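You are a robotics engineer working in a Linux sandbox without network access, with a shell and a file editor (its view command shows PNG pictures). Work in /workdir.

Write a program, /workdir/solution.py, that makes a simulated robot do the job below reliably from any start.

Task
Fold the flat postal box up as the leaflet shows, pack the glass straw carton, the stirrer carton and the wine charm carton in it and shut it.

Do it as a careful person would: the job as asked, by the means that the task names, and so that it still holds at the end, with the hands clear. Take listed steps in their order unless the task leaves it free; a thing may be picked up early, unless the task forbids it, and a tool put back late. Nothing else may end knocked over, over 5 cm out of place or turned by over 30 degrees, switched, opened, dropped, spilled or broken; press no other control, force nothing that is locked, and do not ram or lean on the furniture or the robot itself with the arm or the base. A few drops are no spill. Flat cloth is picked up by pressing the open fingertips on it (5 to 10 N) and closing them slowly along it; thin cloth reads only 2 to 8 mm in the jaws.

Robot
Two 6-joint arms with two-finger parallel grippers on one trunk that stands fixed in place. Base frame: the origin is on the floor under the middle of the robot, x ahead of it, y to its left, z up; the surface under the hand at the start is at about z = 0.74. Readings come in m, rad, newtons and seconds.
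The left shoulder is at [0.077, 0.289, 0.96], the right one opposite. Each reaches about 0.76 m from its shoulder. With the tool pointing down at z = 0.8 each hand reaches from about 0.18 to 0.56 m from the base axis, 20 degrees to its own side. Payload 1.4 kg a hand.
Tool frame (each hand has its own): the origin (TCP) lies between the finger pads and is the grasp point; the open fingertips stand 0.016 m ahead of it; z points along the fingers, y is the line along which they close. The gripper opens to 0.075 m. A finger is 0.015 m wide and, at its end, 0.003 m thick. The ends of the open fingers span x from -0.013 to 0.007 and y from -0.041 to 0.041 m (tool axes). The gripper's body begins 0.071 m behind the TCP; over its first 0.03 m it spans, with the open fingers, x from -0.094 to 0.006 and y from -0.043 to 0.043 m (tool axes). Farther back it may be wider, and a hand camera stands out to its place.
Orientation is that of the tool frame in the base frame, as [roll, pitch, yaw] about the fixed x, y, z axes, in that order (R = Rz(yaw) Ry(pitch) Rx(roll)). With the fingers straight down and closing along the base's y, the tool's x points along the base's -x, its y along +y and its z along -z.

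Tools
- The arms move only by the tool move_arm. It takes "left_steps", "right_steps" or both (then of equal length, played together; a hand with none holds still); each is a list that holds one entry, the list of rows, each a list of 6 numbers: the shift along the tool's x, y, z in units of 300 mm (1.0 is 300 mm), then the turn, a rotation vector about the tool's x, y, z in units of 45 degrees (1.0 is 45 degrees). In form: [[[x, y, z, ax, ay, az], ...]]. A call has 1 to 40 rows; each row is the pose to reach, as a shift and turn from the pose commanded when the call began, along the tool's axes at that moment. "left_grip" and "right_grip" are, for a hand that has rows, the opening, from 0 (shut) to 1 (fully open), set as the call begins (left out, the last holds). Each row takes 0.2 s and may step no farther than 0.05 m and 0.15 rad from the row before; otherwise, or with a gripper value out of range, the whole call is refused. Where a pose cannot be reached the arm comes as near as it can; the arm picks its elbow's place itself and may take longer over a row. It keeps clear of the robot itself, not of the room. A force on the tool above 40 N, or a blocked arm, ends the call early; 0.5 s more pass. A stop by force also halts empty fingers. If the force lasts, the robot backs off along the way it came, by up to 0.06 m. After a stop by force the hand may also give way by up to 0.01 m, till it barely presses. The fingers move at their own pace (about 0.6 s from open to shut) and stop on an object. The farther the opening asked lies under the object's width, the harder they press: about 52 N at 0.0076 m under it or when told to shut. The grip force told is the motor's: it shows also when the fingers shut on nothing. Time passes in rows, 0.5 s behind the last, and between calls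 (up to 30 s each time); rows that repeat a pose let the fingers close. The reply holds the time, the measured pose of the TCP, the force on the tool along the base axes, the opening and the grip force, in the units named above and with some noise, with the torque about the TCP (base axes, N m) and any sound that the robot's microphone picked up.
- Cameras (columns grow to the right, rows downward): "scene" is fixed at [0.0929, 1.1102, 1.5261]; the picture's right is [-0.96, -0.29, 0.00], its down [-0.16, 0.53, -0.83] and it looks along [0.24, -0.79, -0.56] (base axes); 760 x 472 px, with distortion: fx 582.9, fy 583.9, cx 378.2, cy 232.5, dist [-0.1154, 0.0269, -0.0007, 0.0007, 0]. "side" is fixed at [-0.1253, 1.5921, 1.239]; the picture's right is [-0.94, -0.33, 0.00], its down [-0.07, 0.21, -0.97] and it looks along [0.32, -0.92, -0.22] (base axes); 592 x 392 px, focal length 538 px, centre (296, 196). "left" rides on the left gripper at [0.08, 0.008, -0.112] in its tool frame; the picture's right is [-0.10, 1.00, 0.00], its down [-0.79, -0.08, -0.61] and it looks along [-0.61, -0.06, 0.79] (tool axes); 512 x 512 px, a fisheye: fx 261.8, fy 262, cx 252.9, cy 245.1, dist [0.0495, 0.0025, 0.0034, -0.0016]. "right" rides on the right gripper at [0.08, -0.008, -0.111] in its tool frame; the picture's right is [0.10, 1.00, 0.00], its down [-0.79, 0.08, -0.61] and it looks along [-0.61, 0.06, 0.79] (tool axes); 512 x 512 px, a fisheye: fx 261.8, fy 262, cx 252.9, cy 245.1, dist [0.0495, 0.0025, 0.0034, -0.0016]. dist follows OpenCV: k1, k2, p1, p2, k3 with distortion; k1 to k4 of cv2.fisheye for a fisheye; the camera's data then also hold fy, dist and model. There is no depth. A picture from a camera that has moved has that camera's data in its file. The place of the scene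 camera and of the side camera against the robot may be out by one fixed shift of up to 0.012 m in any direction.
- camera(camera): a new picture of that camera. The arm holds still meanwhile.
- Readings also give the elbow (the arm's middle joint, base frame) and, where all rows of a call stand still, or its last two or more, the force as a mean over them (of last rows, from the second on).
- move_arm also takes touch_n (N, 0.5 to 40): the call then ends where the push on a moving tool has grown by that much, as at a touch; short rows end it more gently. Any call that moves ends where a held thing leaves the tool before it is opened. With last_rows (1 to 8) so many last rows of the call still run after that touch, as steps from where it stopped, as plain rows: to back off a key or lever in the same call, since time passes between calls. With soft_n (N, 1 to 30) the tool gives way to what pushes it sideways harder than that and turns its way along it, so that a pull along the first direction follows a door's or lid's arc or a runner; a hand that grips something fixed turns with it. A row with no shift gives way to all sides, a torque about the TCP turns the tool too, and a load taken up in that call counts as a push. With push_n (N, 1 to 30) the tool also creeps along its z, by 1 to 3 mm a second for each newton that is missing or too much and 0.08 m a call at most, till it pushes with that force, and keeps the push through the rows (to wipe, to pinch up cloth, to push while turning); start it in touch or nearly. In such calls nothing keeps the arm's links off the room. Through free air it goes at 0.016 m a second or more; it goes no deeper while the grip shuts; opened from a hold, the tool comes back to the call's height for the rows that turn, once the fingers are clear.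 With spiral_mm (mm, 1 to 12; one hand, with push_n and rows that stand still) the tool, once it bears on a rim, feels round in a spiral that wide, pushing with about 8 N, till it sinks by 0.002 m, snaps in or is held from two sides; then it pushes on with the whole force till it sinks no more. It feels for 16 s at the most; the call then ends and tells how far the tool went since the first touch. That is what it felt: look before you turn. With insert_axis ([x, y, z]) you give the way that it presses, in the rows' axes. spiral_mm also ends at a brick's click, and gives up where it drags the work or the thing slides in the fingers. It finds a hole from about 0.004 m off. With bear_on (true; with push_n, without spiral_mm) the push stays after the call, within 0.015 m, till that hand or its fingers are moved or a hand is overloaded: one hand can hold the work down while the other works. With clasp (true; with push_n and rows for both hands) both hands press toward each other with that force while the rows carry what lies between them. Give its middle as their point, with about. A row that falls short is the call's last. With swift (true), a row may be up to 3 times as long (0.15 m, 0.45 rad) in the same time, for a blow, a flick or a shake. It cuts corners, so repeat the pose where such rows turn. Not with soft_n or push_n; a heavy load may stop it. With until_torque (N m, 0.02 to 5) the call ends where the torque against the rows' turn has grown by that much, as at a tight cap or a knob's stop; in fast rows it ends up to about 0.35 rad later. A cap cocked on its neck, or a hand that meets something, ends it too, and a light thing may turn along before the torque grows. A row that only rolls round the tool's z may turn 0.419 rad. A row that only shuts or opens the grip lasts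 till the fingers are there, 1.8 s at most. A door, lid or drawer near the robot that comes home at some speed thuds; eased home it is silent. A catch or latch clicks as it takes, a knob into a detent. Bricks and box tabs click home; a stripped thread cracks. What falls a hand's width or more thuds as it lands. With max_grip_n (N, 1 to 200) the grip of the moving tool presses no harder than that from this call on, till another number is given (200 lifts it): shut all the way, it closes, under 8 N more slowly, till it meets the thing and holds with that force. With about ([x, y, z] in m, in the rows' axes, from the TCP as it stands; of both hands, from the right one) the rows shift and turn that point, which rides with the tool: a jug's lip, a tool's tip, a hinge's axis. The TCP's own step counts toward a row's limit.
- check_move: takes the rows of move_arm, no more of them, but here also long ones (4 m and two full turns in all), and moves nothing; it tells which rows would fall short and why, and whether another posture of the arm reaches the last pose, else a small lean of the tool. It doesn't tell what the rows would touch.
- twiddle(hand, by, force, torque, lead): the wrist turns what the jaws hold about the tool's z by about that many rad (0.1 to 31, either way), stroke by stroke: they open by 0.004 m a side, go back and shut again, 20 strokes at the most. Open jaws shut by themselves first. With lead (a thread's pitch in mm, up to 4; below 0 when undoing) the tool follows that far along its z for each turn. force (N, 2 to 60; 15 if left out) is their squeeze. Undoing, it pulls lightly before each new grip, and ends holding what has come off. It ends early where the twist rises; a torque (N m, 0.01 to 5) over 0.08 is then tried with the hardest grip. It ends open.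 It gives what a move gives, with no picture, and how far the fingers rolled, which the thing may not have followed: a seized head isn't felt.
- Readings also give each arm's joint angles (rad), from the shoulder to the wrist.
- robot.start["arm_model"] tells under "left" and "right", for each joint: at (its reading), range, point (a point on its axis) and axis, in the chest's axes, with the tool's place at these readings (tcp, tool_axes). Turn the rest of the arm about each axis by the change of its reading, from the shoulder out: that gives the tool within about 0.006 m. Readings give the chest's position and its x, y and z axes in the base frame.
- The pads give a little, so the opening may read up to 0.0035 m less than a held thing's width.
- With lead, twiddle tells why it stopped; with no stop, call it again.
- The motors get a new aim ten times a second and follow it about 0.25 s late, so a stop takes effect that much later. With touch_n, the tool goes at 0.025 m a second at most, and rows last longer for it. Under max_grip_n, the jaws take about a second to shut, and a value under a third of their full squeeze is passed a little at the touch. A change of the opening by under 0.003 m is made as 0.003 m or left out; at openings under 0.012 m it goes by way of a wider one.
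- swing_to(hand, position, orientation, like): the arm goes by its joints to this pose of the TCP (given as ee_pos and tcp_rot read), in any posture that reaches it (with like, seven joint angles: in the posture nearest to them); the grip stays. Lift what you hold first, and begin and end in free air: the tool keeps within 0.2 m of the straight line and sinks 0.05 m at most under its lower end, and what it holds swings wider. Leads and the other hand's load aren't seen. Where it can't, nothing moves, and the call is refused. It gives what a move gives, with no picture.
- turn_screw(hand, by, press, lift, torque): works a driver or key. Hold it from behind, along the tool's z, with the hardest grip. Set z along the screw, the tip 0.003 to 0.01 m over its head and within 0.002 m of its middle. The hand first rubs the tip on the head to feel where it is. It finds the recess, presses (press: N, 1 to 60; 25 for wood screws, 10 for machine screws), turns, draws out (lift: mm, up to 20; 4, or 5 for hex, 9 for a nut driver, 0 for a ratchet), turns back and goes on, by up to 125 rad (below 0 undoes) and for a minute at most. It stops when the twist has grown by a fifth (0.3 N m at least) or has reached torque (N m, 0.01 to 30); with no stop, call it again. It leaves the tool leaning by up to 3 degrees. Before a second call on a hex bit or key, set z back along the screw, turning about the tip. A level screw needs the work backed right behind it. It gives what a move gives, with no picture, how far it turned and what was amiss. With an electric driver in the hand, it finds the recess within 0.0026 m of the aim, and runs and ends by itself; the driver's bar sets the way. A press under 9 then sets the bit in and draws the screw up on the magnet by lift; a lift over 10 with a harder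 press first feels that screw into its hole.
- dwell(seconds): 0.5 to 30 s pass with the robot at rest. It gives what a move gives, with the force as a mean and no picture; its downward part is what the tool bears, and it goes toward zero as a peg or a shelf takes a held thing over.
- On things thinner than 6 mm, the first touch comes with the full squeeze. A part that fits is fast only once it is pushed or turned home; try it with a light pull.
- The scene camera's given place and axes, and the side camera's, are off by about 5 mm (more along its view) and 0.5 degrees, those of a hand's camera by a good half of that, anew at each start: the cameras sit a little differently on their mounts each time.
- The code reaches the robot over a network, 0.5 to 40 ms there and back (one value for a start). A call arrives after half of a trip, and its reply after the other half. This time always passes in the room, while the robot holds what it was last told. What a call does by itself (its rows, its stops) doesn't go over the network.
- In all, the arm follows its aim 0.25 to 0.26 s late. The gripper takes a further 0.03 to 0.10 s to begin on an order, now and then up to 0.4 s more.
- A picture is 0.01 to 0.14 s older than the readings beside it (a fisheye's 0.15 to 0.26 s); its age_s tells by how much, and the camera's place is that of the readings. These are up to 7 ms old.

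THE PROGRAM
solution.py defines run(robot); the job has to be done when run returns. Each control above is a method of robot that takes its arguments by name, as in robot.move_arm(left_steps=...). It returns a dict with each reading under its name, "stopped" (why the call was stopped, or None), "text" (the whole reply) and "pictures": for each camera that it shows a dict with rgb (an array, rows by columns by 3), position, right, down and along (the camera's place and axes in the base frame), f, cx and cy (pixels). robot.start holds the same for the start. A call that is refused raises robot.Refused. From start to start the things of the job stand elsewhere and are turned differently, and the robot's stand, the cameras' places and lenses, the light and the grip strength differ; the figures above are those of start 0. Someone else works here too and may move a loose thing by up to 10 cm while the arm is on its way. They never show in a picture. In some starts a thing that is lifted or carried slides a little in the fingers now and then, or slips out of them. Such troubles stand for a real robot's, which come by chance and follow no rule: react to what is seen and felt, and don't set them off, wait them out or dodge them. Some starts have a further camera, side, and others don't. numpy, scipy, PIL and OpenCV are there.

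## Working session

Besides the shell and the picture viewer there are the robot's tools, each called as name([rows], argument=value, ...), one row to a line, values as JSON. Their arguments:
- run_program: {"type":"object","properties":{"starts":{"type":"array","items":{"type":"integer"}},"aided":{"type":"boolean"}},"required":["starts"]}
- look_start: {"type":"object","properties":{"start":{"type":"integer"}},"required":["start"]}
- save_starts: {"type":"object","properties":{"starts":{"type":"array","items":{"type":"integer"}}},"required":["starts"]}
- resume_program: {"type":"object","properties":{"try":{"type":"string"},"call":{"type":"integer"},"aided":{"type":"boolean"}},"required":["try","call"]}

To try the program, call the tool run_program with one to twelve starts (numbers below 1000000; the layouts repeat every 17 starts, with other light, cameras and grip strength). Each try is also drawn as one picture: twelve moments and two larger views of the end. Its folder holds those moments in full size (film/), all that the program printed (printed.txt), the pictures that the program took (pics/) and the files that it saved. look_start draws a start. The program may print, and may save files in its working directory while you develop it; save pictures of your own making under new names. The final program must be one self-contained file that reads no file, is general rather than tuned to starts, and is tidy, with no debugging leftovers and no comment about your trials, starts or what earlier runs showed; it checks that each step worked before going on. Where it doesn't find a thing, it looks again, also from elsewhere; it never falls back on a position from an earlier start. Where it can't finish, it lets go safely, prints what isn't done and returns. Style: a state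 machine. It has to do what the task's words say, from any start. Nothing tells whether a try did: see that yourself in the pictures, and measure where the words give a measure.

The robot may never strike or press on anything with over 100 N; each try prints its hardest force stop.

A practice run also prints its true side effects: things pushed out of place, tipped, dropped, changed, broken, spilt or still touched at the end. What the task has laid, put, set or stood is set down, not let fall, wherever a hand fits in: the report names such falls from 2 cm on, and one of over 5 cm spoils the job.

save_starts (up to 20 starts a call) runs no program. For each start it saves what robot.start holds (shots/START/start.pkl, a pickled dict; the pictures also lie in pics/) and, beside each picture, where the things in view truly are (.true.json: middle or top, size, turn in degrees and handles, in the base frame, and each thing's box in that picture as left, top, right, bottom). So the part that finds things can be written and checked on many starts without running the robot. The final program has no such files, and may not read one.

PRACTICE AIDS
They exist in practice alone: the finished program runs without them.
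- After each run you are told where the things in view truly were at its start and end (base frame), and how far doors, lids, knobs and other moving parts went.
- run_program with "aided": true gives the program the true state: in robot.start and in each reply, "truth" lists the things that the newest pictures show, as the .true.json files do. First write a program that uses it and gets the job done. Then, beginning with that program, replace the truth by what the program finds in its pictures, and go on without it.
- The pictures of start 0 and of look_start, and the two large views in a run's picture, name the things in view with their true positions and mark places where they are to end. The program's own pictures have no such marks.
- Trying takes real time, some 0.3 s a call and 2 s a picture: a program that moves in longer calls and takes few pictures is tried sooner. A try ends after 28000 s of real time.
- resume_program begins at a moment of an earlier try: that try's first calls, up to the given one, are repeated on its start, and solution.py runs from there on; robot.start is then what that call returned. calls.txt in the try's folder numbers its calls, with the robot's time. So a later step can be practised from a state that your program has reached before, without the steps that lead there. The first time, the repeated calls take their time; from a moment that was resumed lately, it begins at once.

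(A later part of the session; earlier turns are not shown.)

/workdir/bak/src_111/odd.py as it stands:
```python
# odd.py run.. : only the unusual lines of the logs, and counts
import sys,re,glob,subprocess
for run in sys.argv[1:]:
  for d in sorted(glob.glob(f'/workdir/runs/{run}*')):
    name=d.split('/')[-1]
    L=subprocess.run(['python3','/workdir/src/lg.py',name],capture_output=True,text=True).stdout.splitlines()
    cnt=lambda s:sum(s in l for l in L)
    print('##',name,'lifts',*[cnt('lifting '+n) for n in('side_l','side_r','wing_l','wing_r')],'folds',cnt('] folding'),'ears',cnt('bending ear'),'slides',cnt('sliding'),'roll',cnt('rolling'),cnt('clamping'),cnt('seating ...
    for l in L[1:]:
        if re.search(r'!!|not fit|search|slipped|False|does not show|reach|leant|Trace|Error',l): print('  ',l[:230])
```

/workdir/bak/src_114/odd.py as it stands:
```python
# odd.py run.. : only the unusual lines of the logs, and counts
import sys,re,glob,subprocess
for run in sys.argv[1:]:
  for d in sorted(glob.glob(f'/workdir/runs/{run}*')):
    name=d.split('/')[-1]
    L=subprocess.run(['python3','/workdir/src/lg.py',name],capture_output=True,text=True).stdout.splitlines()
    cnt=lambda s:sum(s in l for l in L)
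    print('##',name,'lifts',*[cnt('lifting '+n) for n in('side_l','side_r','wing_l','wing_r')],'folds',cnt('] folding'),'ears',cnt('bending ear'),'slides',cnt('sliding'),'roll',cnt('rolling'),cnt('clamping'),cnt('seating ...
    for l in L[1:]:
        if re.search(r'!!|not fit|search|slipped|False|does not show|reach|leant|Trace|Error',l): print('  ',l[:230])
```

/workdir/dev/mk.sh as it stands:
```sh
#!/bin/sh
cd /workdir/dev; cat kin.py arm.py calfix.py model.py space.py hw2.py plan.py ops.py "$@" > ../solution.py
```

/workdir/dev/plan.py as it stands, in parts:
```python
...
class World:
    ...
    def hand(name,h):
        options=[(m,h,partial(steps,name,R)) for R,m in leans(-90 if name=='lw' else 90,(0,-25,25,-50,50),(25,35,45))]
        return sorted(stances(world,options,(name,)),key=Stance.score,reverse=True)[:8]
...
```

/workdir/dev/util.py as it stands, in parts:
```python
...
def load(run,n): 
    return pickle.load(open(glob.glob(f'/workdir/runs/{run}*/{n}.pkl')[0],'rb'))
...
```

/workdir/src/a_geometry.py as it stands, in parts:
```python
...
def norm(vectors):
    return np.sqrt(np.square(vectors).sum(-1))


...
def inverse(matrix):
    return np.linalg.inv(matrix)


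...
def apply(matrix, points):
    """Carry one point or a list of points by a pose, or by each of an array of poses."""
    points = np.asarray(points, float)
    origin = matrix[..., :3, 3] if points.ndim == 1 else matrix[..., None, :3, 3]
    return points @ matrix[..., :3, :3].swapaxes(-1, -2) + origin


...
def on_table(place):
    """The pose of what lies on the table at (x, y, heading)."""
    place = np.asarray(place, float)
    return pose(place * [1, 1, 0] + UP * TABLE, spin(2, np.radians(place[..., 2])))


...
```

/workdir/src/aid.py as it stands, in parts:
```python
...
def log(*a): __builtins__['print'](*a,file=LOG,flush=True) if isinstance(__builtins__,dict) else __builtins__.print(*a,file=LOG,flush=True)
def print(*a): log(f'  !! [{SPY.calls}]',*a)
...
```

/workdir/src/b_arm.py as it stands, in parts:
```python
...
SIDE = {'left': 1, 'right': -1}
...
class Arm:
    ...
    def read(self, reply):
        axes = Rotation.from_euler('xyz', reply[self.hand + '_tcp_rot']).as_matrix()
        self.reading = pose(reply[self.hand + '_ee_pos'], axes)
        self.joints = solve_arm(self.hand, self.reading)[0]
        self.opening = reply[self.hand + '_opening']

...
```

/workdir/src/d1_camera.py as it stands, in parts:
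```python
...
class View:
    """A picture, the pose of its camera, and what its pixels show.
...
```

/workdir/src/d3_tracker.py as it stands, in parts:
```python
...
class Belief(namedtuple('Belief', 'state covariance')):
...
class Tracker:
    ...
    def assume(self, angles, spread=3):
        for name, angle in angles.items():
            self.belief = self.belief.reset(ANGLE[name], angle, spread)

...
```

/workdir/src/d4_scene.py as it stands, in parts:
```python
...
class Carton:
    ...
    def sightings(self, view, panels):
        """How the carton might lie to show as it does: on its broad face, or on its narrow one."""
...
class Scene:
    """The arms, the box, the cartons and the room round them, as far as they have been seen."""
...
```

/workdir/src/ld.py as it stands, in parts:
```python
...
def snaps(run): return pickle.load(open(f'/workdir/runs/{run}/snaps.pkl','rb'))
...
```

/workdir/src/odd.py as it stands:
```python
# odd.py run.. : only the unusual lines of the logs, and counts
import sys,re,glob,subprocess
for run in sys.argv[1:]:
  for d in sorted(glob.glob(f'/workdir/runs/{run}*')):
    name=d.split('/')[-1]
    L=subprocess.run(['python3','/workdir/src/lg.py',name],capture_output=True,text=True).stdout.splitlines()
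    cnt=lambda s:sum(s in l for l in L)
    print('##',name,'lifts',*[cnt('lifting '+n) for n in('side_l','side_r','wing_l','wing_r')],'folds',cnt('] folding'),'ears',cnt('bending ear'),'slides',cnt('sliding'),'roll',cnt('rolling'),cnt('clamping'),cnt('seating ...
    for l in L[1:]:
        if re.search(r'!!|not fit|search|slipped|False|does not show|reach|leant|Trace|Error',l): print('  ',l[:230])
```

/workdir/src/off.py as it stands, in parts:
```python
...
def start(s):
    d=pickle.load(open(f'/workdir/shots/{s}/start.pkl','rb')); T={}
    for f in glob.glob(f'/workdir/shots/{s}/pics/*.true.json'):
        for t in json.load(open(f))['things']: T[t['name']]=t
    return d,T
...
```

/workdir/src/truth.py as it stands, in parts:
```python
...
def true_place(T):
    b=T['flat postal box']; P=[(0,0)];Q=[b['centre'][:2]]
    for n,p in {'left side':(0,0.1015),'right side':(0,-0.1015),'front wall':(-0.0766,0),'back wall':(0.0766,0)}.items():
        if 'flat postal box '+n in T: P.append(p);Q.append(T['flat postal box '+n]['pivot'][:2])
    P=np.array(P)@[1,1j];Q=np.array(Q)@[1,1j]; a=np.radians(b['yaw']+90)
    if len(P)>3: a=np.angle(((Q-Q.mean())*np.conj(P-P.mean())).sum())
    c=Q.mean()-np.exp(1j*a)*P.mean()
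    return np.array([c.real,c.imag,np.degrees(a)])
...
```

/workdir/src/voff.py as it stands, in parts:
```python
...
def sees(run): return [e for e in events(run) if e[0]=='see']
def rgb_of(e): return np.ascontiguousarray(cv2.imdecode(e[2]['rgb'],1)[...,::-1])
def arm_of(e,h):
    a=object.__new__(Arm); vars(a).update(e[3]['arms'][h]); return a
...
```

```bash
cd /workdir/src; python3 odd.py 115; grep -h "grip slid" ../runs/115*/log.txt | sed 's/.*slid \[ *\([^ ]*\).*/\1/' | tr '\n' ' '; cat > t28.py <<'E'
exec(open('/workdir/src/ld.py').read())
SL={'glass straw carton':(13,0),'stirrer carton':(7,-50),'wine charm carton':(10,54)}
for run in sorted(sum([glob.glob('/workdir/runs/'+a+'*') for a in sys.argv[1:]],[])):
    try: R=pickle.load(open(run+'/rec.pkl','rb'))
    except: continue
    S=pickle.load(open(run+'/snaps.pkl','rb')); T=S[max(c for c in S if S[c]['state']=='pack')]['seen']; place=true_place(T)
    print(run[-11:],*[np.round(apply(inverse(on_table(place)),T[n]['centre'])[:2]*1e3-s) for n,s in SL.items()])
E
echo; python3 t28.py 115
```

```text
## 115_start35 lifts 6 7 3 3 folds 5 ears 5 slides 6 roll 1 0 1 back 1 flap 1 shut 1 | end [1151] t=2016 cpu=10 ['wing_r=99', 'back=88', 'lid=95', 'wing_l=100', 'flap=85']
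   !! [98] In state fold_sides: stopped in row 1 (left hand): the force on the tool passed its limit at 40 N (the readings are from after the stop).
   !! [293] In state fold_sides: stopped in row 2 (left hand): the force on the tool passed its limit at 40 N (the readings are from after the stop).
   !! [317] In state fold_sides: stopped in row 1 (left hand): the force on the tool passed its limit at 40 N (the readings are from after the stop).
   [705] lifting wing_l [727] view 105 left does not fit [730] search True l0.9 l0.9 r1.0 l0.4 s0.4 err -0 2 0.3 plan 2.0 l at [ 0.41 0.18 81. ] -> ^32 | wing_l 11/13 | err -0 2 0.3
   !! [857] In state fold_wings: stopped in row 11 (left hand): the force on the tool passed its limit at 40 N (the readings are from after the stop).
   [1103] shutting the lid [1143] sees into box False plan 1.7 r at [ 0.36 0.12 81.94] plan 1.4 r at [ 0.36 0.12 82.11] plan 1.5 l at [ 0.36 0.12 81.76] -> ^89 ^95 ^102 | back 89/88 lid 93/95 flap 86/85 q0.6 err -0 1 0.2
## 115_start36 lifts 3 3 3 3 folds 4 ears 5 slides 6 roll 1 0 1 back 1 flap 1 shut 1 | end [998] t=1780 cpu=82  ['back=88', 'lid=92', 'wing_l=101', 'wing_r=96', 'flap=88']
   !! [877] In state pack: the fingers have not come down beside the stirrer carton.
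   !! [887] In state pack: the stirrer carton has been moved.
   [949] shutting the lid [990] sees into box False plan 1.5 r at [ 0.41 0.15 70.41] plan 1.5 r at [ 0.41 0.15 70.23] plan 1.5 r at [ 0.41 0.15 70.19] plan 1.3 r at [ 0.41 0.15 70.53] plan 1.2 l at [ 0.41 0.15 70.36] -> ^91 ^92 ^100 
## 115_start37 lifts 3 3 2 2 folds 4 ears 5 slides 7 roll 1 0 1 back 1 flap 1 shut 1 | end [976] t=1685 cpu=101 ['back=88', 'wing_r=95', 'lid=94', 'flap=85', 'wing_l=100']
   [42] lifting side_r [64] view 15 left does not fit [67] search True l1.1 l0.5 s0.8 l0.4 err 0 -5 -0.3 plan 2.0 l at [ 0.47 0.34 -10.96] -> ^29 | side_r 10/11 | err 0 -5 -0.3
   [923] shutting the lid [933] view 134 left does not fit [936] search True r1.4 r1.6 r1.7 r1.5 r1.6 r1.6 l0.6 s0.4 err -0 -6 -0.2 [965] sees into box False plan 1.2 r at [ 0.36 0.2 82.39] plan 1.1 r at [ 0.36 0.2 82.22] plan 1.4 l 
## 115_start38 lifts 3 5 2 3 folds 4 ears 5 slides 6 roll 1 0 1 back 1 flap 1 shut 1 | end [1005] t=1722 cpu=90 ['back=88', 'wing_l=100', 'lid=92', 'wing_r=101', 'flap=88']
   [954] shutting the lid [963] view 137 left does not fit [966] search True r1.2 r1.1 r1.4 r1.3 r1.3 r1.3 l0.3 err 1 -4 -0.2 [997] sees into box False plan 1.5 r at [ 0.41 0.15 70.74] plan 1.3 r at [ 0.41 0.15 70.82] plan 1.2 l at [
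## 115_start39 lifts 2 3 2 2 folds 4 ears 5 slides 8 roll 1 0 1 back 7 flap 1 shut 1 | end [946] t=1654 cpu=93  ['back=88', 'lid=94', 'wing_r=94', 'wing_l=100', 'flap=86']
   [883] shutting the lid [923] sees into box True open [929] view 133 left does not fit [932] search True r1.2 r1.3 r1.3 r1.1 r1.4 r1.2 r1.3 l0.7 l0.9 s0.6 r0.4 err 5 -2 0.0 plan 1.0 r at [ 0.35 0.14 81.42] plan 1.5 r at [ 0.35 0.14
   !! [932] In state reopen: the arms do not reach the box.
   !! [935] In state reopen: the arms do not reach the box.
   !! [938] In state reopen: the arms do not reach the box.
   !! [941] In state reopen: the arms do not reach the box.
   !! [944] In state reopen: raising the back wall did not work.
   !! [946] Not done: the lid is not shut.
## 115_start40 lifts 4 5 3 4 folds 5 ears 5 slides 7 roll 1 0 1 back 7 flap 1 shut 1 | end [1147] t=1995 cpu=11 ['back=88', 'wing_l=101', 'lid=94', 'flap=85', 'wing_r=95']
   !! [114] In state fold_sides: stopped in row 1 (left hand): the force on the tool passed its limit at 40 N (the readings are from after the stop).
   !! [254] In state fold_sides: stopped in row 1 (left hand): the force on the tool passed its limit at 40 N (the readings are from after the stop).
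   !! [279] In state fold_sides: stopped in row 1 (left hand): the arm was blocked (hand on something outside).
   [1076] shutting the lid [1115] sees into box True open [1118] view 156 left does not fit [1121] search True r1.6 r1.4 r1.3 r1.4 l1.2 l1.3 r1.6 l0.9 s0.5 r0.5 l0.3 err -0 1 -0.2 [1124] view 159 left does not fit [1127] search True 
   !! [1133] In state reopen: the arms do not reach the box.
   !! [1136] In state reopen: the arms do not reach the box.
   !! [1139] In state reopen: the arms do not reach the box.
   !! [1142] In state reopen: the arms do not reach the box.
   !! [1145] In state reopen: raising the back wall did not work.
   !! [1147] Not done: the lid is not shut.
## 115_start42 lifts 3 3 2 3 folds 4 ears 5 slides 7 roll 1 0 1 back 1 flap 1 shut 1 | end [986] t=1752 cpu=80  ['back=88', 'wing_l=102', 'lid=95', 'flap=85', 'wing_r=96']
   !! [53] In state fold_sides: stopped in row 1 (left hand): the force on the tool passed its limit at 40 N (the readings are from after the stop).
   [938] shutting the lid [978] sees into box False plan 1.7 r at [ 0.36 0.12 81.89] plan 1.4 r at [ 0.36 0.12 81.83] plan 1.4 l at [ 0.36 0.12 81.63] -> ^89 ^95 ^103 | inner 93/86 back 88/88 lid 94/95 flap 86/85 q0.6 err -2 -0 -0.2
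## 115_start58 lifts 4 7 2 3 folds 4 ears 5 slides 6 roll 1 0 1 back 1 flap 1 shut 1 | end [1069] t=1848 cpu=82 ['back=88', 'wing_l=100', 'lid=95', 'flap=85', 'wing_r=97']
   !! [73] In state fold_sides: stopped in row 1 (left hand): the force on the tool passed its limit at 40 N (the readings are from after the stop).
   !! [290] In state fold_sides: stopped in row 1 (left hand): the force on the tool passed its limit at 40 N (the readings are from after the stop).
   [1022] shutting the lid [1061] sees into box False plan 1.6 r at [ 0.36 0.15 92.72] plan 1.5 r at [ 0.36 0.15 92.61] plan 1.1 r at [ 0.36 0.15 92.54] plan 1.6 l at [ 0.36 0.15 92.47] -> ^89 ^95 ^101 | back 87/88 lid 93/95 flap 86/
8.2 0. 4.7 0. 6. 0. -5.5 0. -3.1 0. 0. 0. 0. 0. 0. 0. -4.3 0. -3.8 0. 0. 0. -5.9 0. -5.1 0. -4.6 0. -6.4 0. -3.5 0. 0. 0. 0. 0. -5. 0. 0. 0. 0. 0. -4.1 0. 0. 0. -4.5 0. 
115_start35 [-3.  3.] [-5.  5.] [-3.  2.]
115_start36 [-3.  0.] [-3.  2.] [2. 0.]
115_start37 [1. 0.] [0. 1.] [-3.  1.]
115_start38 [-3.  0.] [1. 1.] [-2. -0.]
115_start39 [-1.  0.] [-3.  1.] [-4. -0.]
115_start40 [-4.  3.] [-0.  1.] [0. 1.]
115_start42 [-3.  0.] [-1.  1.] [-3.  0.]
115_start58 [-2.  1.] [-3.  2.] [-6.  1.]
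```

```bash
cd /workdir/src; cat > t30.py <<'E'
import pickle,sys,re,numpy as np,glob
# force readings during the edge lifts
for d in sorted(sum([glob.glob('/workdir/runs/'+a+'*') for a in sys.argv[1:]],[])):
    R={k['call']:k for k in pickle.load(open(d+'/rec.pkl','rb'))}; L=open(d+'/log.txt').read()
    M=[(int(m[1]),m[2]) for m in re.finditer(r'^\[(\d+)\] t=\S+ cpu=\S+ (.*)',L,re.M)]
    for (c,w),(n,_) in zip(M,M[1:]):
        if 'lifting' not in w: continue
        row=[]
        for i in range(c,n):
            k=R.get(i)
            if not k: continue
            for h in('left','right'):
                f=k['ways'][h]['force']; 
                if f[2]<-10 or k['r']['stopped']and np.linalg.norm(k['r'][h+'_contact_force'])>15: row.append(f"{np.linalg.norm(k['r'][h+'_contact_force']):.0f}"+('!' if k['r']['stopped'] else '')); hand=h; p=k['ways'][h]['point']; last=-f[2]
        if row: print(d[-7:],c,w[8:],hand[0],np.round(p[:2],2),*row)
E
python3 t30.py 115_start35 115_start40 115_start58 115_start36 | cut -c1-110
```

```text
start35 41 side_l l [0.38 0.25] 18 19 27 22 23 22 20 21 18 19
start35 62 side_l l [0.38 0.24] 20 19 27 22 23 23 21 20 21 22 24
start35 85 side_l l [0.38 0.24] 19 18 27 23 23 22 22 20 22 2!
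start35 108 side_l l [0.38 0.24] 19 18 26 24 22 22 23
start35 128 side_l l [0.38 0.23] 17 18 24 22 24 21 21 21 20 24 24
start35 150 side_l l [0.37 0.23] 19 18 27 24 22 22 19 19 21
start35 220 side_r l [0.33 0.06] 19 19 25 22 23 21 20 19 17 19
start35 242 side_r l [0.33 0.06] 18 18 24 23 22 22 22 21 22 21 22
start35 265 side_r l [0.33 0.07] 18 19 24 23 22 22 20 22 21
start35 286 side_r l [0.34 0.07] 18 17 2!
start35 304 side_r l [0.34 0.07] 17 17 25 23 23 23 21 22 2!
start35 328 side_r l [0.34 0.08] 18 17 26 23 23 22 21 22
start35 348 side_r l [0.34 0.08] 17 17 26 22 23 23 23 22 22 21 22
start35 685 wing_l l [0.37 0.41] 18 18 27 25 25 24 22 18 22
start35 705 wing_l l [0.37 0.41] 18 20 26 24 23 23 22 22 24 21 22
start35 730 wing_l l [0.36 0.41] 18 18 25 24 24 24 24 24 24 23 24
start35 801 wing_r l [0.37 0.28] 19 18 27 23 23 19 20 19 19 17 18
start35 824 wing_r l [0.37 0.27] 18 19 24 24 22 21 20 22 21 20 20
start35 868 wing_r l [0.37 0.27] 19 20 23 23 23 21 20 19 21
start36 41 side_l l [0.44 0.23] 19 18 25 23 23 23 21 20 23 22 21
start36 63 side_l l [0.44 0.23] 17 18 25 24 24 23 23 24 23 23 23
start36 85 side_l l [0.44 0.23] 19 17 26 23 25 23 23 24 23 22 23
start36 156 side_r l [0.45 0.06] 19 18 22 23 22 22 20 20 18 17 18
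start36 179 side_r l [0.44 0.07] 17 17 24 23 24 22 23 22 22 20 20
start36 201 side_r l [0.44 0.08] 17 19 24 23 23 21 22 22 23 21 21
start36 573 wing_l l [0.33 0.14] 17 17 25 21 21 20 20 20 20 19 20
start36 595 wing_l l [0.33 0.14] 16 17 25 21 21 20 19 21 18 21 21
start36 652 wing_r l [0.37 0.29] 18 17 23 21 20 19 18 19 17 16 16
start36 675 wing_r l [0.37 0.28] 17 17 23 23 21 19 20 19 20 15 19
start36 697 wing_r l [0.36 0.27] 17 16 23 21 22 20 21 19 19 16 19
start40 41 side_l l [0.35 0.31] 18 19 27 25 26 24 22 20 25 20 21
start40 63 side_l l [0.36 0.31] 18 18 27 24 25 25 23 24 24 23 23
start40 85 side_l l [0.36 0.31] 18 18 23 26 25 24 22 23 24 23 23
start40 107 side_l l [0.36 0.31] 18 18 24 1!
start40 176 side_r l [0.48 0.19] 18 18 25 22 25 22 21 21 21 19 19
start40 199 side_r l [0.48 0.19] 17 18 25 24 23 21 21 23 23 22 20
start40 221 side_r l [0.47 0.2 ] 18 17 24 23 24 24 20 22 20 22 21
start40 243 side_r l [0.46 0.21] 19 18 24 24 24 21 23 1!
start40 264 side_r l [0.46 0.21] 18 18 24 23 24 23 23 22 22 4!
start40 680 wing_l l [0.31 0.41] 19 18 27 24 25 23 23 21 19 21 21
start40 702 wing_l l [0.31 0.41] 19 20 24 26 24 22 22 23
start40 721 wing_l l [0.31 0.41] 17 18 24 21 24 23 22 22 22 21 22
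start40 793 wing_r l [0.36 0.28] 17 17 24 21 19 19 18 16 16 16
start40 815 wing_r l [0.36 0.28] 18 18 24 21 20 19 19 21 19 19 19
start40 838 wing_r l [0.36 0.27] 17 17 24 20 21 21 21 19 19 19
start40 859 wing_r l [0.36 0.26] 18 18 24 21 20 22 20 17 20
start58 40 side_l l [0.43 0.16] 19 17 29 26 26 25 23 23 19 23
start58 61 side_l l [0.43 0.16] 19 19 28 27 26 25 25 25 2!
start58 83 side_l l [0.43 0.16] 20 19 28 27 27 26 25 25 25 25 25
start58 107 side_l l [0.43 0.16] 20 19 28 27 27 26 27 27 24 24 25
start58 214 side_r l [0.43 0.08] 18 19 26 24 24 23 21 21 20
start58 235 side_r l [0.43 0.08] 20 19 24 24 23 22 22 22 23 21 21
start58 258 side_r l [0.43 0.08] 19 21 25 23 23 23 20 23 24 22 21
start58 281 side_r l [0.43 0.08] 19 18 25 25 2!
start58 301 side_r l [0.43 0.09] 19 18 22 24 23 24 22 22 21 20 20
start58 324 side_r l [0.42 0.1 ] 18 18 23 24 24 22 22 21 21 21 22
start58 701 wing_l l [0.31 0.14] 18 19 26 23 22 22 23 21 20 21 21
start58 759 wing_r l [0.34 0.28] 19 20 25 23 22 21 20 20 20 19 19
start58 782 wing_r l [0.35 0.28] 20 18 26 22 22 22 21 20 21 19 21
start58 804 wing_r l [0.35 0.28] 18 18 25 24 21 22 21 22 21 16 20
```

```bash
cd /workdir/src; cat > v39.py <<'E'
exec(open('/workdir/src/voff.py').read())
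import re
for d in sorted(sum([glob.glob('/workdir/runs/'+a+'*') for a in sys.argv[1:]],[])):
    run=d.split('/')[-1]; SN=pickle.load(open(d+'/snaps.pkl','rb')); S=sees(run)
    for m in re.finditer(r'\[(\d+)\] sees into box (\w+)',open(d+'/log.txt').read()):
        c=int(m[1]); e=[e for e in S if e[3]['call']==c][0]; k=SN[max(x for x in SN if x<=c)]
        sc=Scene(pickle.load(open('/workdir/shots/0/start.pkl','rb'))); sc.tracker.belief=Belief(*k['scene'][2]['tracker'][2]['belief']); sc.tracker.assume(dict(back=44,lid=46,flap=80))
        v=View(e[1],{**e[2],'rgb':rgb_of(e)},{h:arm_of(e,h) for h in SIDE},k['casts'][e[1]])
        print(run,m[2],[np.round([s.merit for s in c.sightings(v,sc.panels) if norm((s.pose-sc.box)[:2,3])<0.11],2) for c in sc.cartons])
E
python3 v39.py 112 113 114 115
```

```text
112_start41 False [array([], dtype=float64), array([], dtype=float64), array([], dtype=float64)]
113_start41 True [array([ 0.63, -0.08]), array([0.63, 0.5 ]), array([0.93, 0.1 ])]
114_start41 True [array([ 0.55, -0.12]), array([0.58, 0.45]), array([0.93, 0.17])]
114_start41 False [array([], dtype=float64), array([], dtype=float64), array([-0.43, -0.51])]
115_start35 False [array([], dtype=float64), array([], dtype=float64), array([], dtype=float64)]
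115_start36 False [array([], dtype=float64), array([], dtype=float64), array([], dtype=float64)]
115_start37 False [array([], dtype=float64), array([], dtype=float64), array([-0.41, -0.45])]
115_start38 False [array([], dtype=float64), array([], dtype=float64), array([], dtype=float64)]
115_start39 True [array([], dtype=float64), array([], dtype=float64), array([0.04, 0.44])]
115_start40 True [array([], dtype=float64), array([], dtype=float64), array([-0.06,  0.54])]
115_start42 False [array([], dtype=float64), array([], dtype=float64), array([], dtype=float64)]
115_start58 False [array([], dtype=float64), array([], dtype=float64), array([], dtype=float64)]
```

```bash
cd /workdir/src; wc -l *.py | tail -50; cat mk.sh; cat e2_eyes.py
```

```text
     9 t5.py
    22 t6.py
    11 t7.py
     8 t8.py
    14 t9.py
     6 tab.py
    20 tr.py
    19 truth.py
     3 v1.py
     5 v10.py
    37 v11.py
     6 v12.py
     8 v13.py
    11 v14.py
    12 v15.py
     8 v16.py
    12 v17.py
    19 v18.py
     7 v2.py
     9 v20.py
    13 v21.py
    12 v22.py
    11 v23.py
    23 v24.py
    14 v25.py
    22 v26.py
    15 v27.py
    13 v28.py
    23 v29.py
    12 v3.py
    23 v30.py
    38 v31.py
    12 v32.py
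    13 v33.py
     9 v34.py
    18 v35.py
    23 v36.py
     4 v37.py
    23 v38.py
     9 v39.py
    22 v4.py
    34 v5.py
    22 v6.py
     8 v7.py
    12 v8.py
     7 v9.py
     5 variants.py
    40 voff.py
     8 x.py
  4364 total
#!/bin/sh
# mk.sh [extra dev files]
cd /workdir/src
python3 - "$@" <<'P'
import sys
parts='a_geometry b_arm c_box d1_camera d2_edges d3_tracker d_room d4_scene e_motion f_planner g_steps e2_eyes h_job'.split()
text='\n\n\n'.join(open(f).read().strip('\n') for f in [p+'.py' for p in parts]+sys.argv[1:])+'\n'
compile(text,'solution.py','exec'); open('../solution.py','w').write(text)
P


# ======================================================================== looking

CAMERAS = ('scene', 'left', 'right')
Viewpoints = namedtuple('Viewpoints', 'ways joints eyes')


class Eyes:
    """Takes the hand cameras to where they see what is in question, and hands their views to the scene."""

    def __init__(self, hands, scene):
        self.hands, self.scene, self.tracker, self.casts = hands, scene, scene.tracker, {}

    def view(self, camera):
        view = View(camera, self.hands.picture(camera), self.scene.arms, self.casts.get(camera))
        self.casts.setdefault(camera, view.cast)
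        return view

    def views(self, *cameras):
        self.hands.wait(0.5)
        return [self.view(camera) for camera in cameras]

    def overviews(self):
        """Views of the whole table by all cameras, from ever other places."""
        for aside, turn in ((0, 0), (0.1, 30), (-0.08, -30)):
            for hand, side in SIDE.items():
                self.hands.travel(hand, Way(PARK[hand].point + Y * aside * side, about(UP, turn * side) @ PARK[hand].axes))
            yield self.views(*CAMERAS)

    def viewpoints(self, hand, targets):
        """Ways in which the hand points at one of the targets from free air."""
        leans = [lean(*angles) for angles in product(range(0, 360, 30), (8, 24, 40), range(0, 360, 45))]
        ways = [Way(target - axes[:, 2] * distance, axes) for target, axes, distance in product(targets, leans, (0.1, 0.17))]
        tools = np.array([way.tool for way in ways])
        joints, margins = solve_arm(hand, tools)
        numbers = np.flatnonzero(margins > 0.15)
        balls = arm_balls(hand, joints[numbers], WIDE)
        gaps = np.minimum(panel_gaps(balls, self.scene.panels).min(1), self.scene.room.gaps(balls))
        gaps = np.minimum((gaps - RADII).min(1), apart(balls, self.hands[OTHER[hand]].balls) - 0.02)
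        numbers = numbers[gaps > 0.03]
        return Viewpoints([ways[number] for number in numbers], joints[numbers], apply(tools[numbers], LENS))

    def middle(self, name):
        return apply(self.scene.panels[NUMBER[name]], [*PANELS[name].outline.mean(0), 0])

    # ---- the first look round

    def survey(self):
        """Find the blank, learn the arms' faults from views all round it, and map what else is on the table."""
        views = self.find_box()
        self.scene.furnish(views)
        for hand in SIDE:
            views += self.tour(hand)
        if not self.tracker.calibrate(views):
            raise Trouble('the views of the blank do not agree')
        for carton in self.scene.cartons:
            self.scene.find(carton, views)
        self.scene.furnish(views)

    def tour(self, hand):
        """Views of the blank in five postures that differ as much as they can."""
        ways, joints, _ = self.viewpoints(hand, [self.middle(name) for name in ('front', 'floor', 'lid')])
        chosen, views = [], []
        for _ in range(min(len(ways), 5)):
            postures = np.vstack([self.hands[hand].joints, joints[chosen]])
            chosen.append(cdist(joints, postures, w=[2, 2, 2, 1, 1, 0.4]).min(1).argmax())
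        for number in sorted(chosen, key=lambda number: joints[number, -1]):
            self.hands.travel(hand, ways[number], WIDE)
            views += self.views(hand)
        self.hands.park(hand)
        return views

    # ---- the box

    def find_box(self):
        for views in self.overviews():
            if self.tracker.search(views):
                return views
        raise Trouble('the box is not to be seen')

    def look(self, hand):
        """Look at the box from where the hand stands, and search for it if it is not where it was."""
        views = self.views(hand)
        if not (self.tracker.follow(views[0]) or self.tracker.search(views + self.views('scene', OTHER[hand]))):
            self.tracker.lost = True
            raise Trouble('the box is not where it was')
        return views[0]

    def confirm(self, hand):
        """Look from where the hand stands, to be sure that the box is still where the plan has it."""
        before = place_of(self.scene.box)
        view = self.look(hand)
        if effort(before, place_of(self.scene.box)) > 0.02:
            raise Trouble('the box has been moved')
        return view

    def in_sight(self, points, eyes, arm):
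        """For each of the eyes, which of the points it would see past the box's panels and an arm."""
        distances, rays = norm(points - eyes[:, None]), unit(points - eyes[:, None])
        seen = cast(eyes[:, None, None], rays, self.scene.panels[None])[0] > distances - 0.004
        balls = arm.balls[0, BULK] - eyes[:, None]
        nearest = np.clip(rays @ balls.swapaxes(1, 2), 0, distances[..., None])
        return seen & (dot(balls, balls)[:, None] - nearest ** 2 > (RADII[BULK] + 0.012) ** 2).all(-1)

    def telling(self, name, eyes, arm):
        """How well each of the eyes would see a panel turn: from 0 to 1."""
        panels, chosen = self.scene.panels, np.isin(PIECES.panel, [NUMBER[part] for part in with_children(name)])
        chosen = np.flatnonzero(chosen)[::1 + chosen.sum() // 40]
        own, (crease, _, _, axis) = panels[PIECES.panel[chosen]], hinge(name, self.scene.angles)
        points, ends = (apply(own, (PIECES.middle + PIECES.half * k)[chosen, None])[:, 0] for k in (0, 1))
        motions = cross(self.scene.box[:3, :3] @ axis, points - apply(self.scene.box, crease))
        rays = points - eyes[:, None]
        levers = dot(unit(cross(rays, ends - points)), motions) / norm(rays)
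        told = np.minimum(levers ** 2 / 0.04, 1) * self.in_sight(points, eyes, arm)
        return np.sqrt(np.minimum(told.sum(1) / 14, 1))

    def approach(self, target, worth):
        """Bring a hand to where its view is worth the most, without a long way and from a new side; returns it."""
        options = []
        for hand in SIDE:
            ways, joints, eyes = self.viewpoints(hand, [target])
            if ways:
                scores = 4 * worth(eyes, self.hands[OTHER[hand]]) - 0.3 * norm(joints - self.hands[hand].joints)
                scores += 10 * cdist(eyes, [NOTHING] + [view.eye for view in self.tracker.views]).min(1).clip(0, 0.15)
                options.append((scores.max(), hand, ways[scores.argmax()]))
        if not options:
            raise Trouble('no hand gets a view of the box')
        _, hand, way = max(options, key=lambda option: option[0])
        self.hands.travel(hand, way, WIDE)
        return hand

    def inspect(self):
        """See where the box lies, and how the panels stand that are in doubt."""
        def worth(eyes, arm):
            return np.mean([self.telling(name, eyes, arm) for name in names], 0)

        for count in range(5):
            names = list(self.tracker.doubts) or ['floor']
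            self.look(self.approach(np.mean([self.middle(name) for name in names], 0), worth))
            if count:
                self.tracker.resolve(0.9 if count < 3 else 0)
            if not self.tracker.doubts:
                break

    # ---- the cartons

    def approach_slots(self, cartons, height=0):
        """Bring a hand to where the places of these cartons in the box show well, that much higher than it needs."""
        def worth(eyes, arm):
            return 2 * self.in_sight(points, eyes, arm).mean(1)

        points = np.vstack([carton.top(self.scene.box @ pose([*carton.slot, CARD])) for carton in cartons])[::5]
        return self.approach(self.middle('floor') + UP * height, worth)

    def sees_into_box(self):
        """Whether any carton shows in the box from above."""
        view, = self.views(self.approach_slots(self.scene.cartons, RIM))
        return any(sighting.merit > 0.1 and norm((sighting.pose - self.scene.box)[:2, 3]) < 0.11
                   for carton in self.scene.cartons for sighting in carton.sightings(view, self.scene.panels))

    def find_carton(self, carton):
        seen = []
        for views in self.overviews():
            seen += views + [self.look(self.approach_slots(self.scene.cartons))]
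            if self.scene.find(carton, seen[-4:]):
                return
        if not self.scene.find(carton, seen, 0.1):
            raise Trouble(f'the {carton.name} is not to be seen')

    def confirm_carton(self, hand, carton, strict):
        """Look from over a carton, to be sure that it still lies where the plan has it.

        Unless this is strict, what the views of the whole table showed will do where this one shows nothing.
        """
        before, size, views = carton.pose, carton.size, self.views(hand)
        seen = self.scene.find(carton, views, 0.45) or carton.shows_at(before, views[0], self.scene.panels)
        if strict and not seen:
            carton.pose = None
            raise Trouble(f'the {carton.name} is not where it was')
        if effort(place_of(before), place_of(carton.pose)) > 0.04 or size[1] != carton.size[1]:
            raise Trouble(f'the {carton.name} has been moved')

    def check_packed(self):
        """See that the packed cartons lie in their berths; those that do not have to be found anew."""
        unseen = [carton for carton in self.scene.cartons if carton.berth is not None]
        self.tracker.expect({})
        for _ in range(3):
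            view, box = self.look(self.approach_slots(unseen)), self.scene.box
            unseen = [carton for carton in unseen if not carton.shows_at(box @ carton.berth, view, self.scene.panels)]
            if not unseen:
                break
        for carton in unseen:
            carton.pose = carton.berth = None
```

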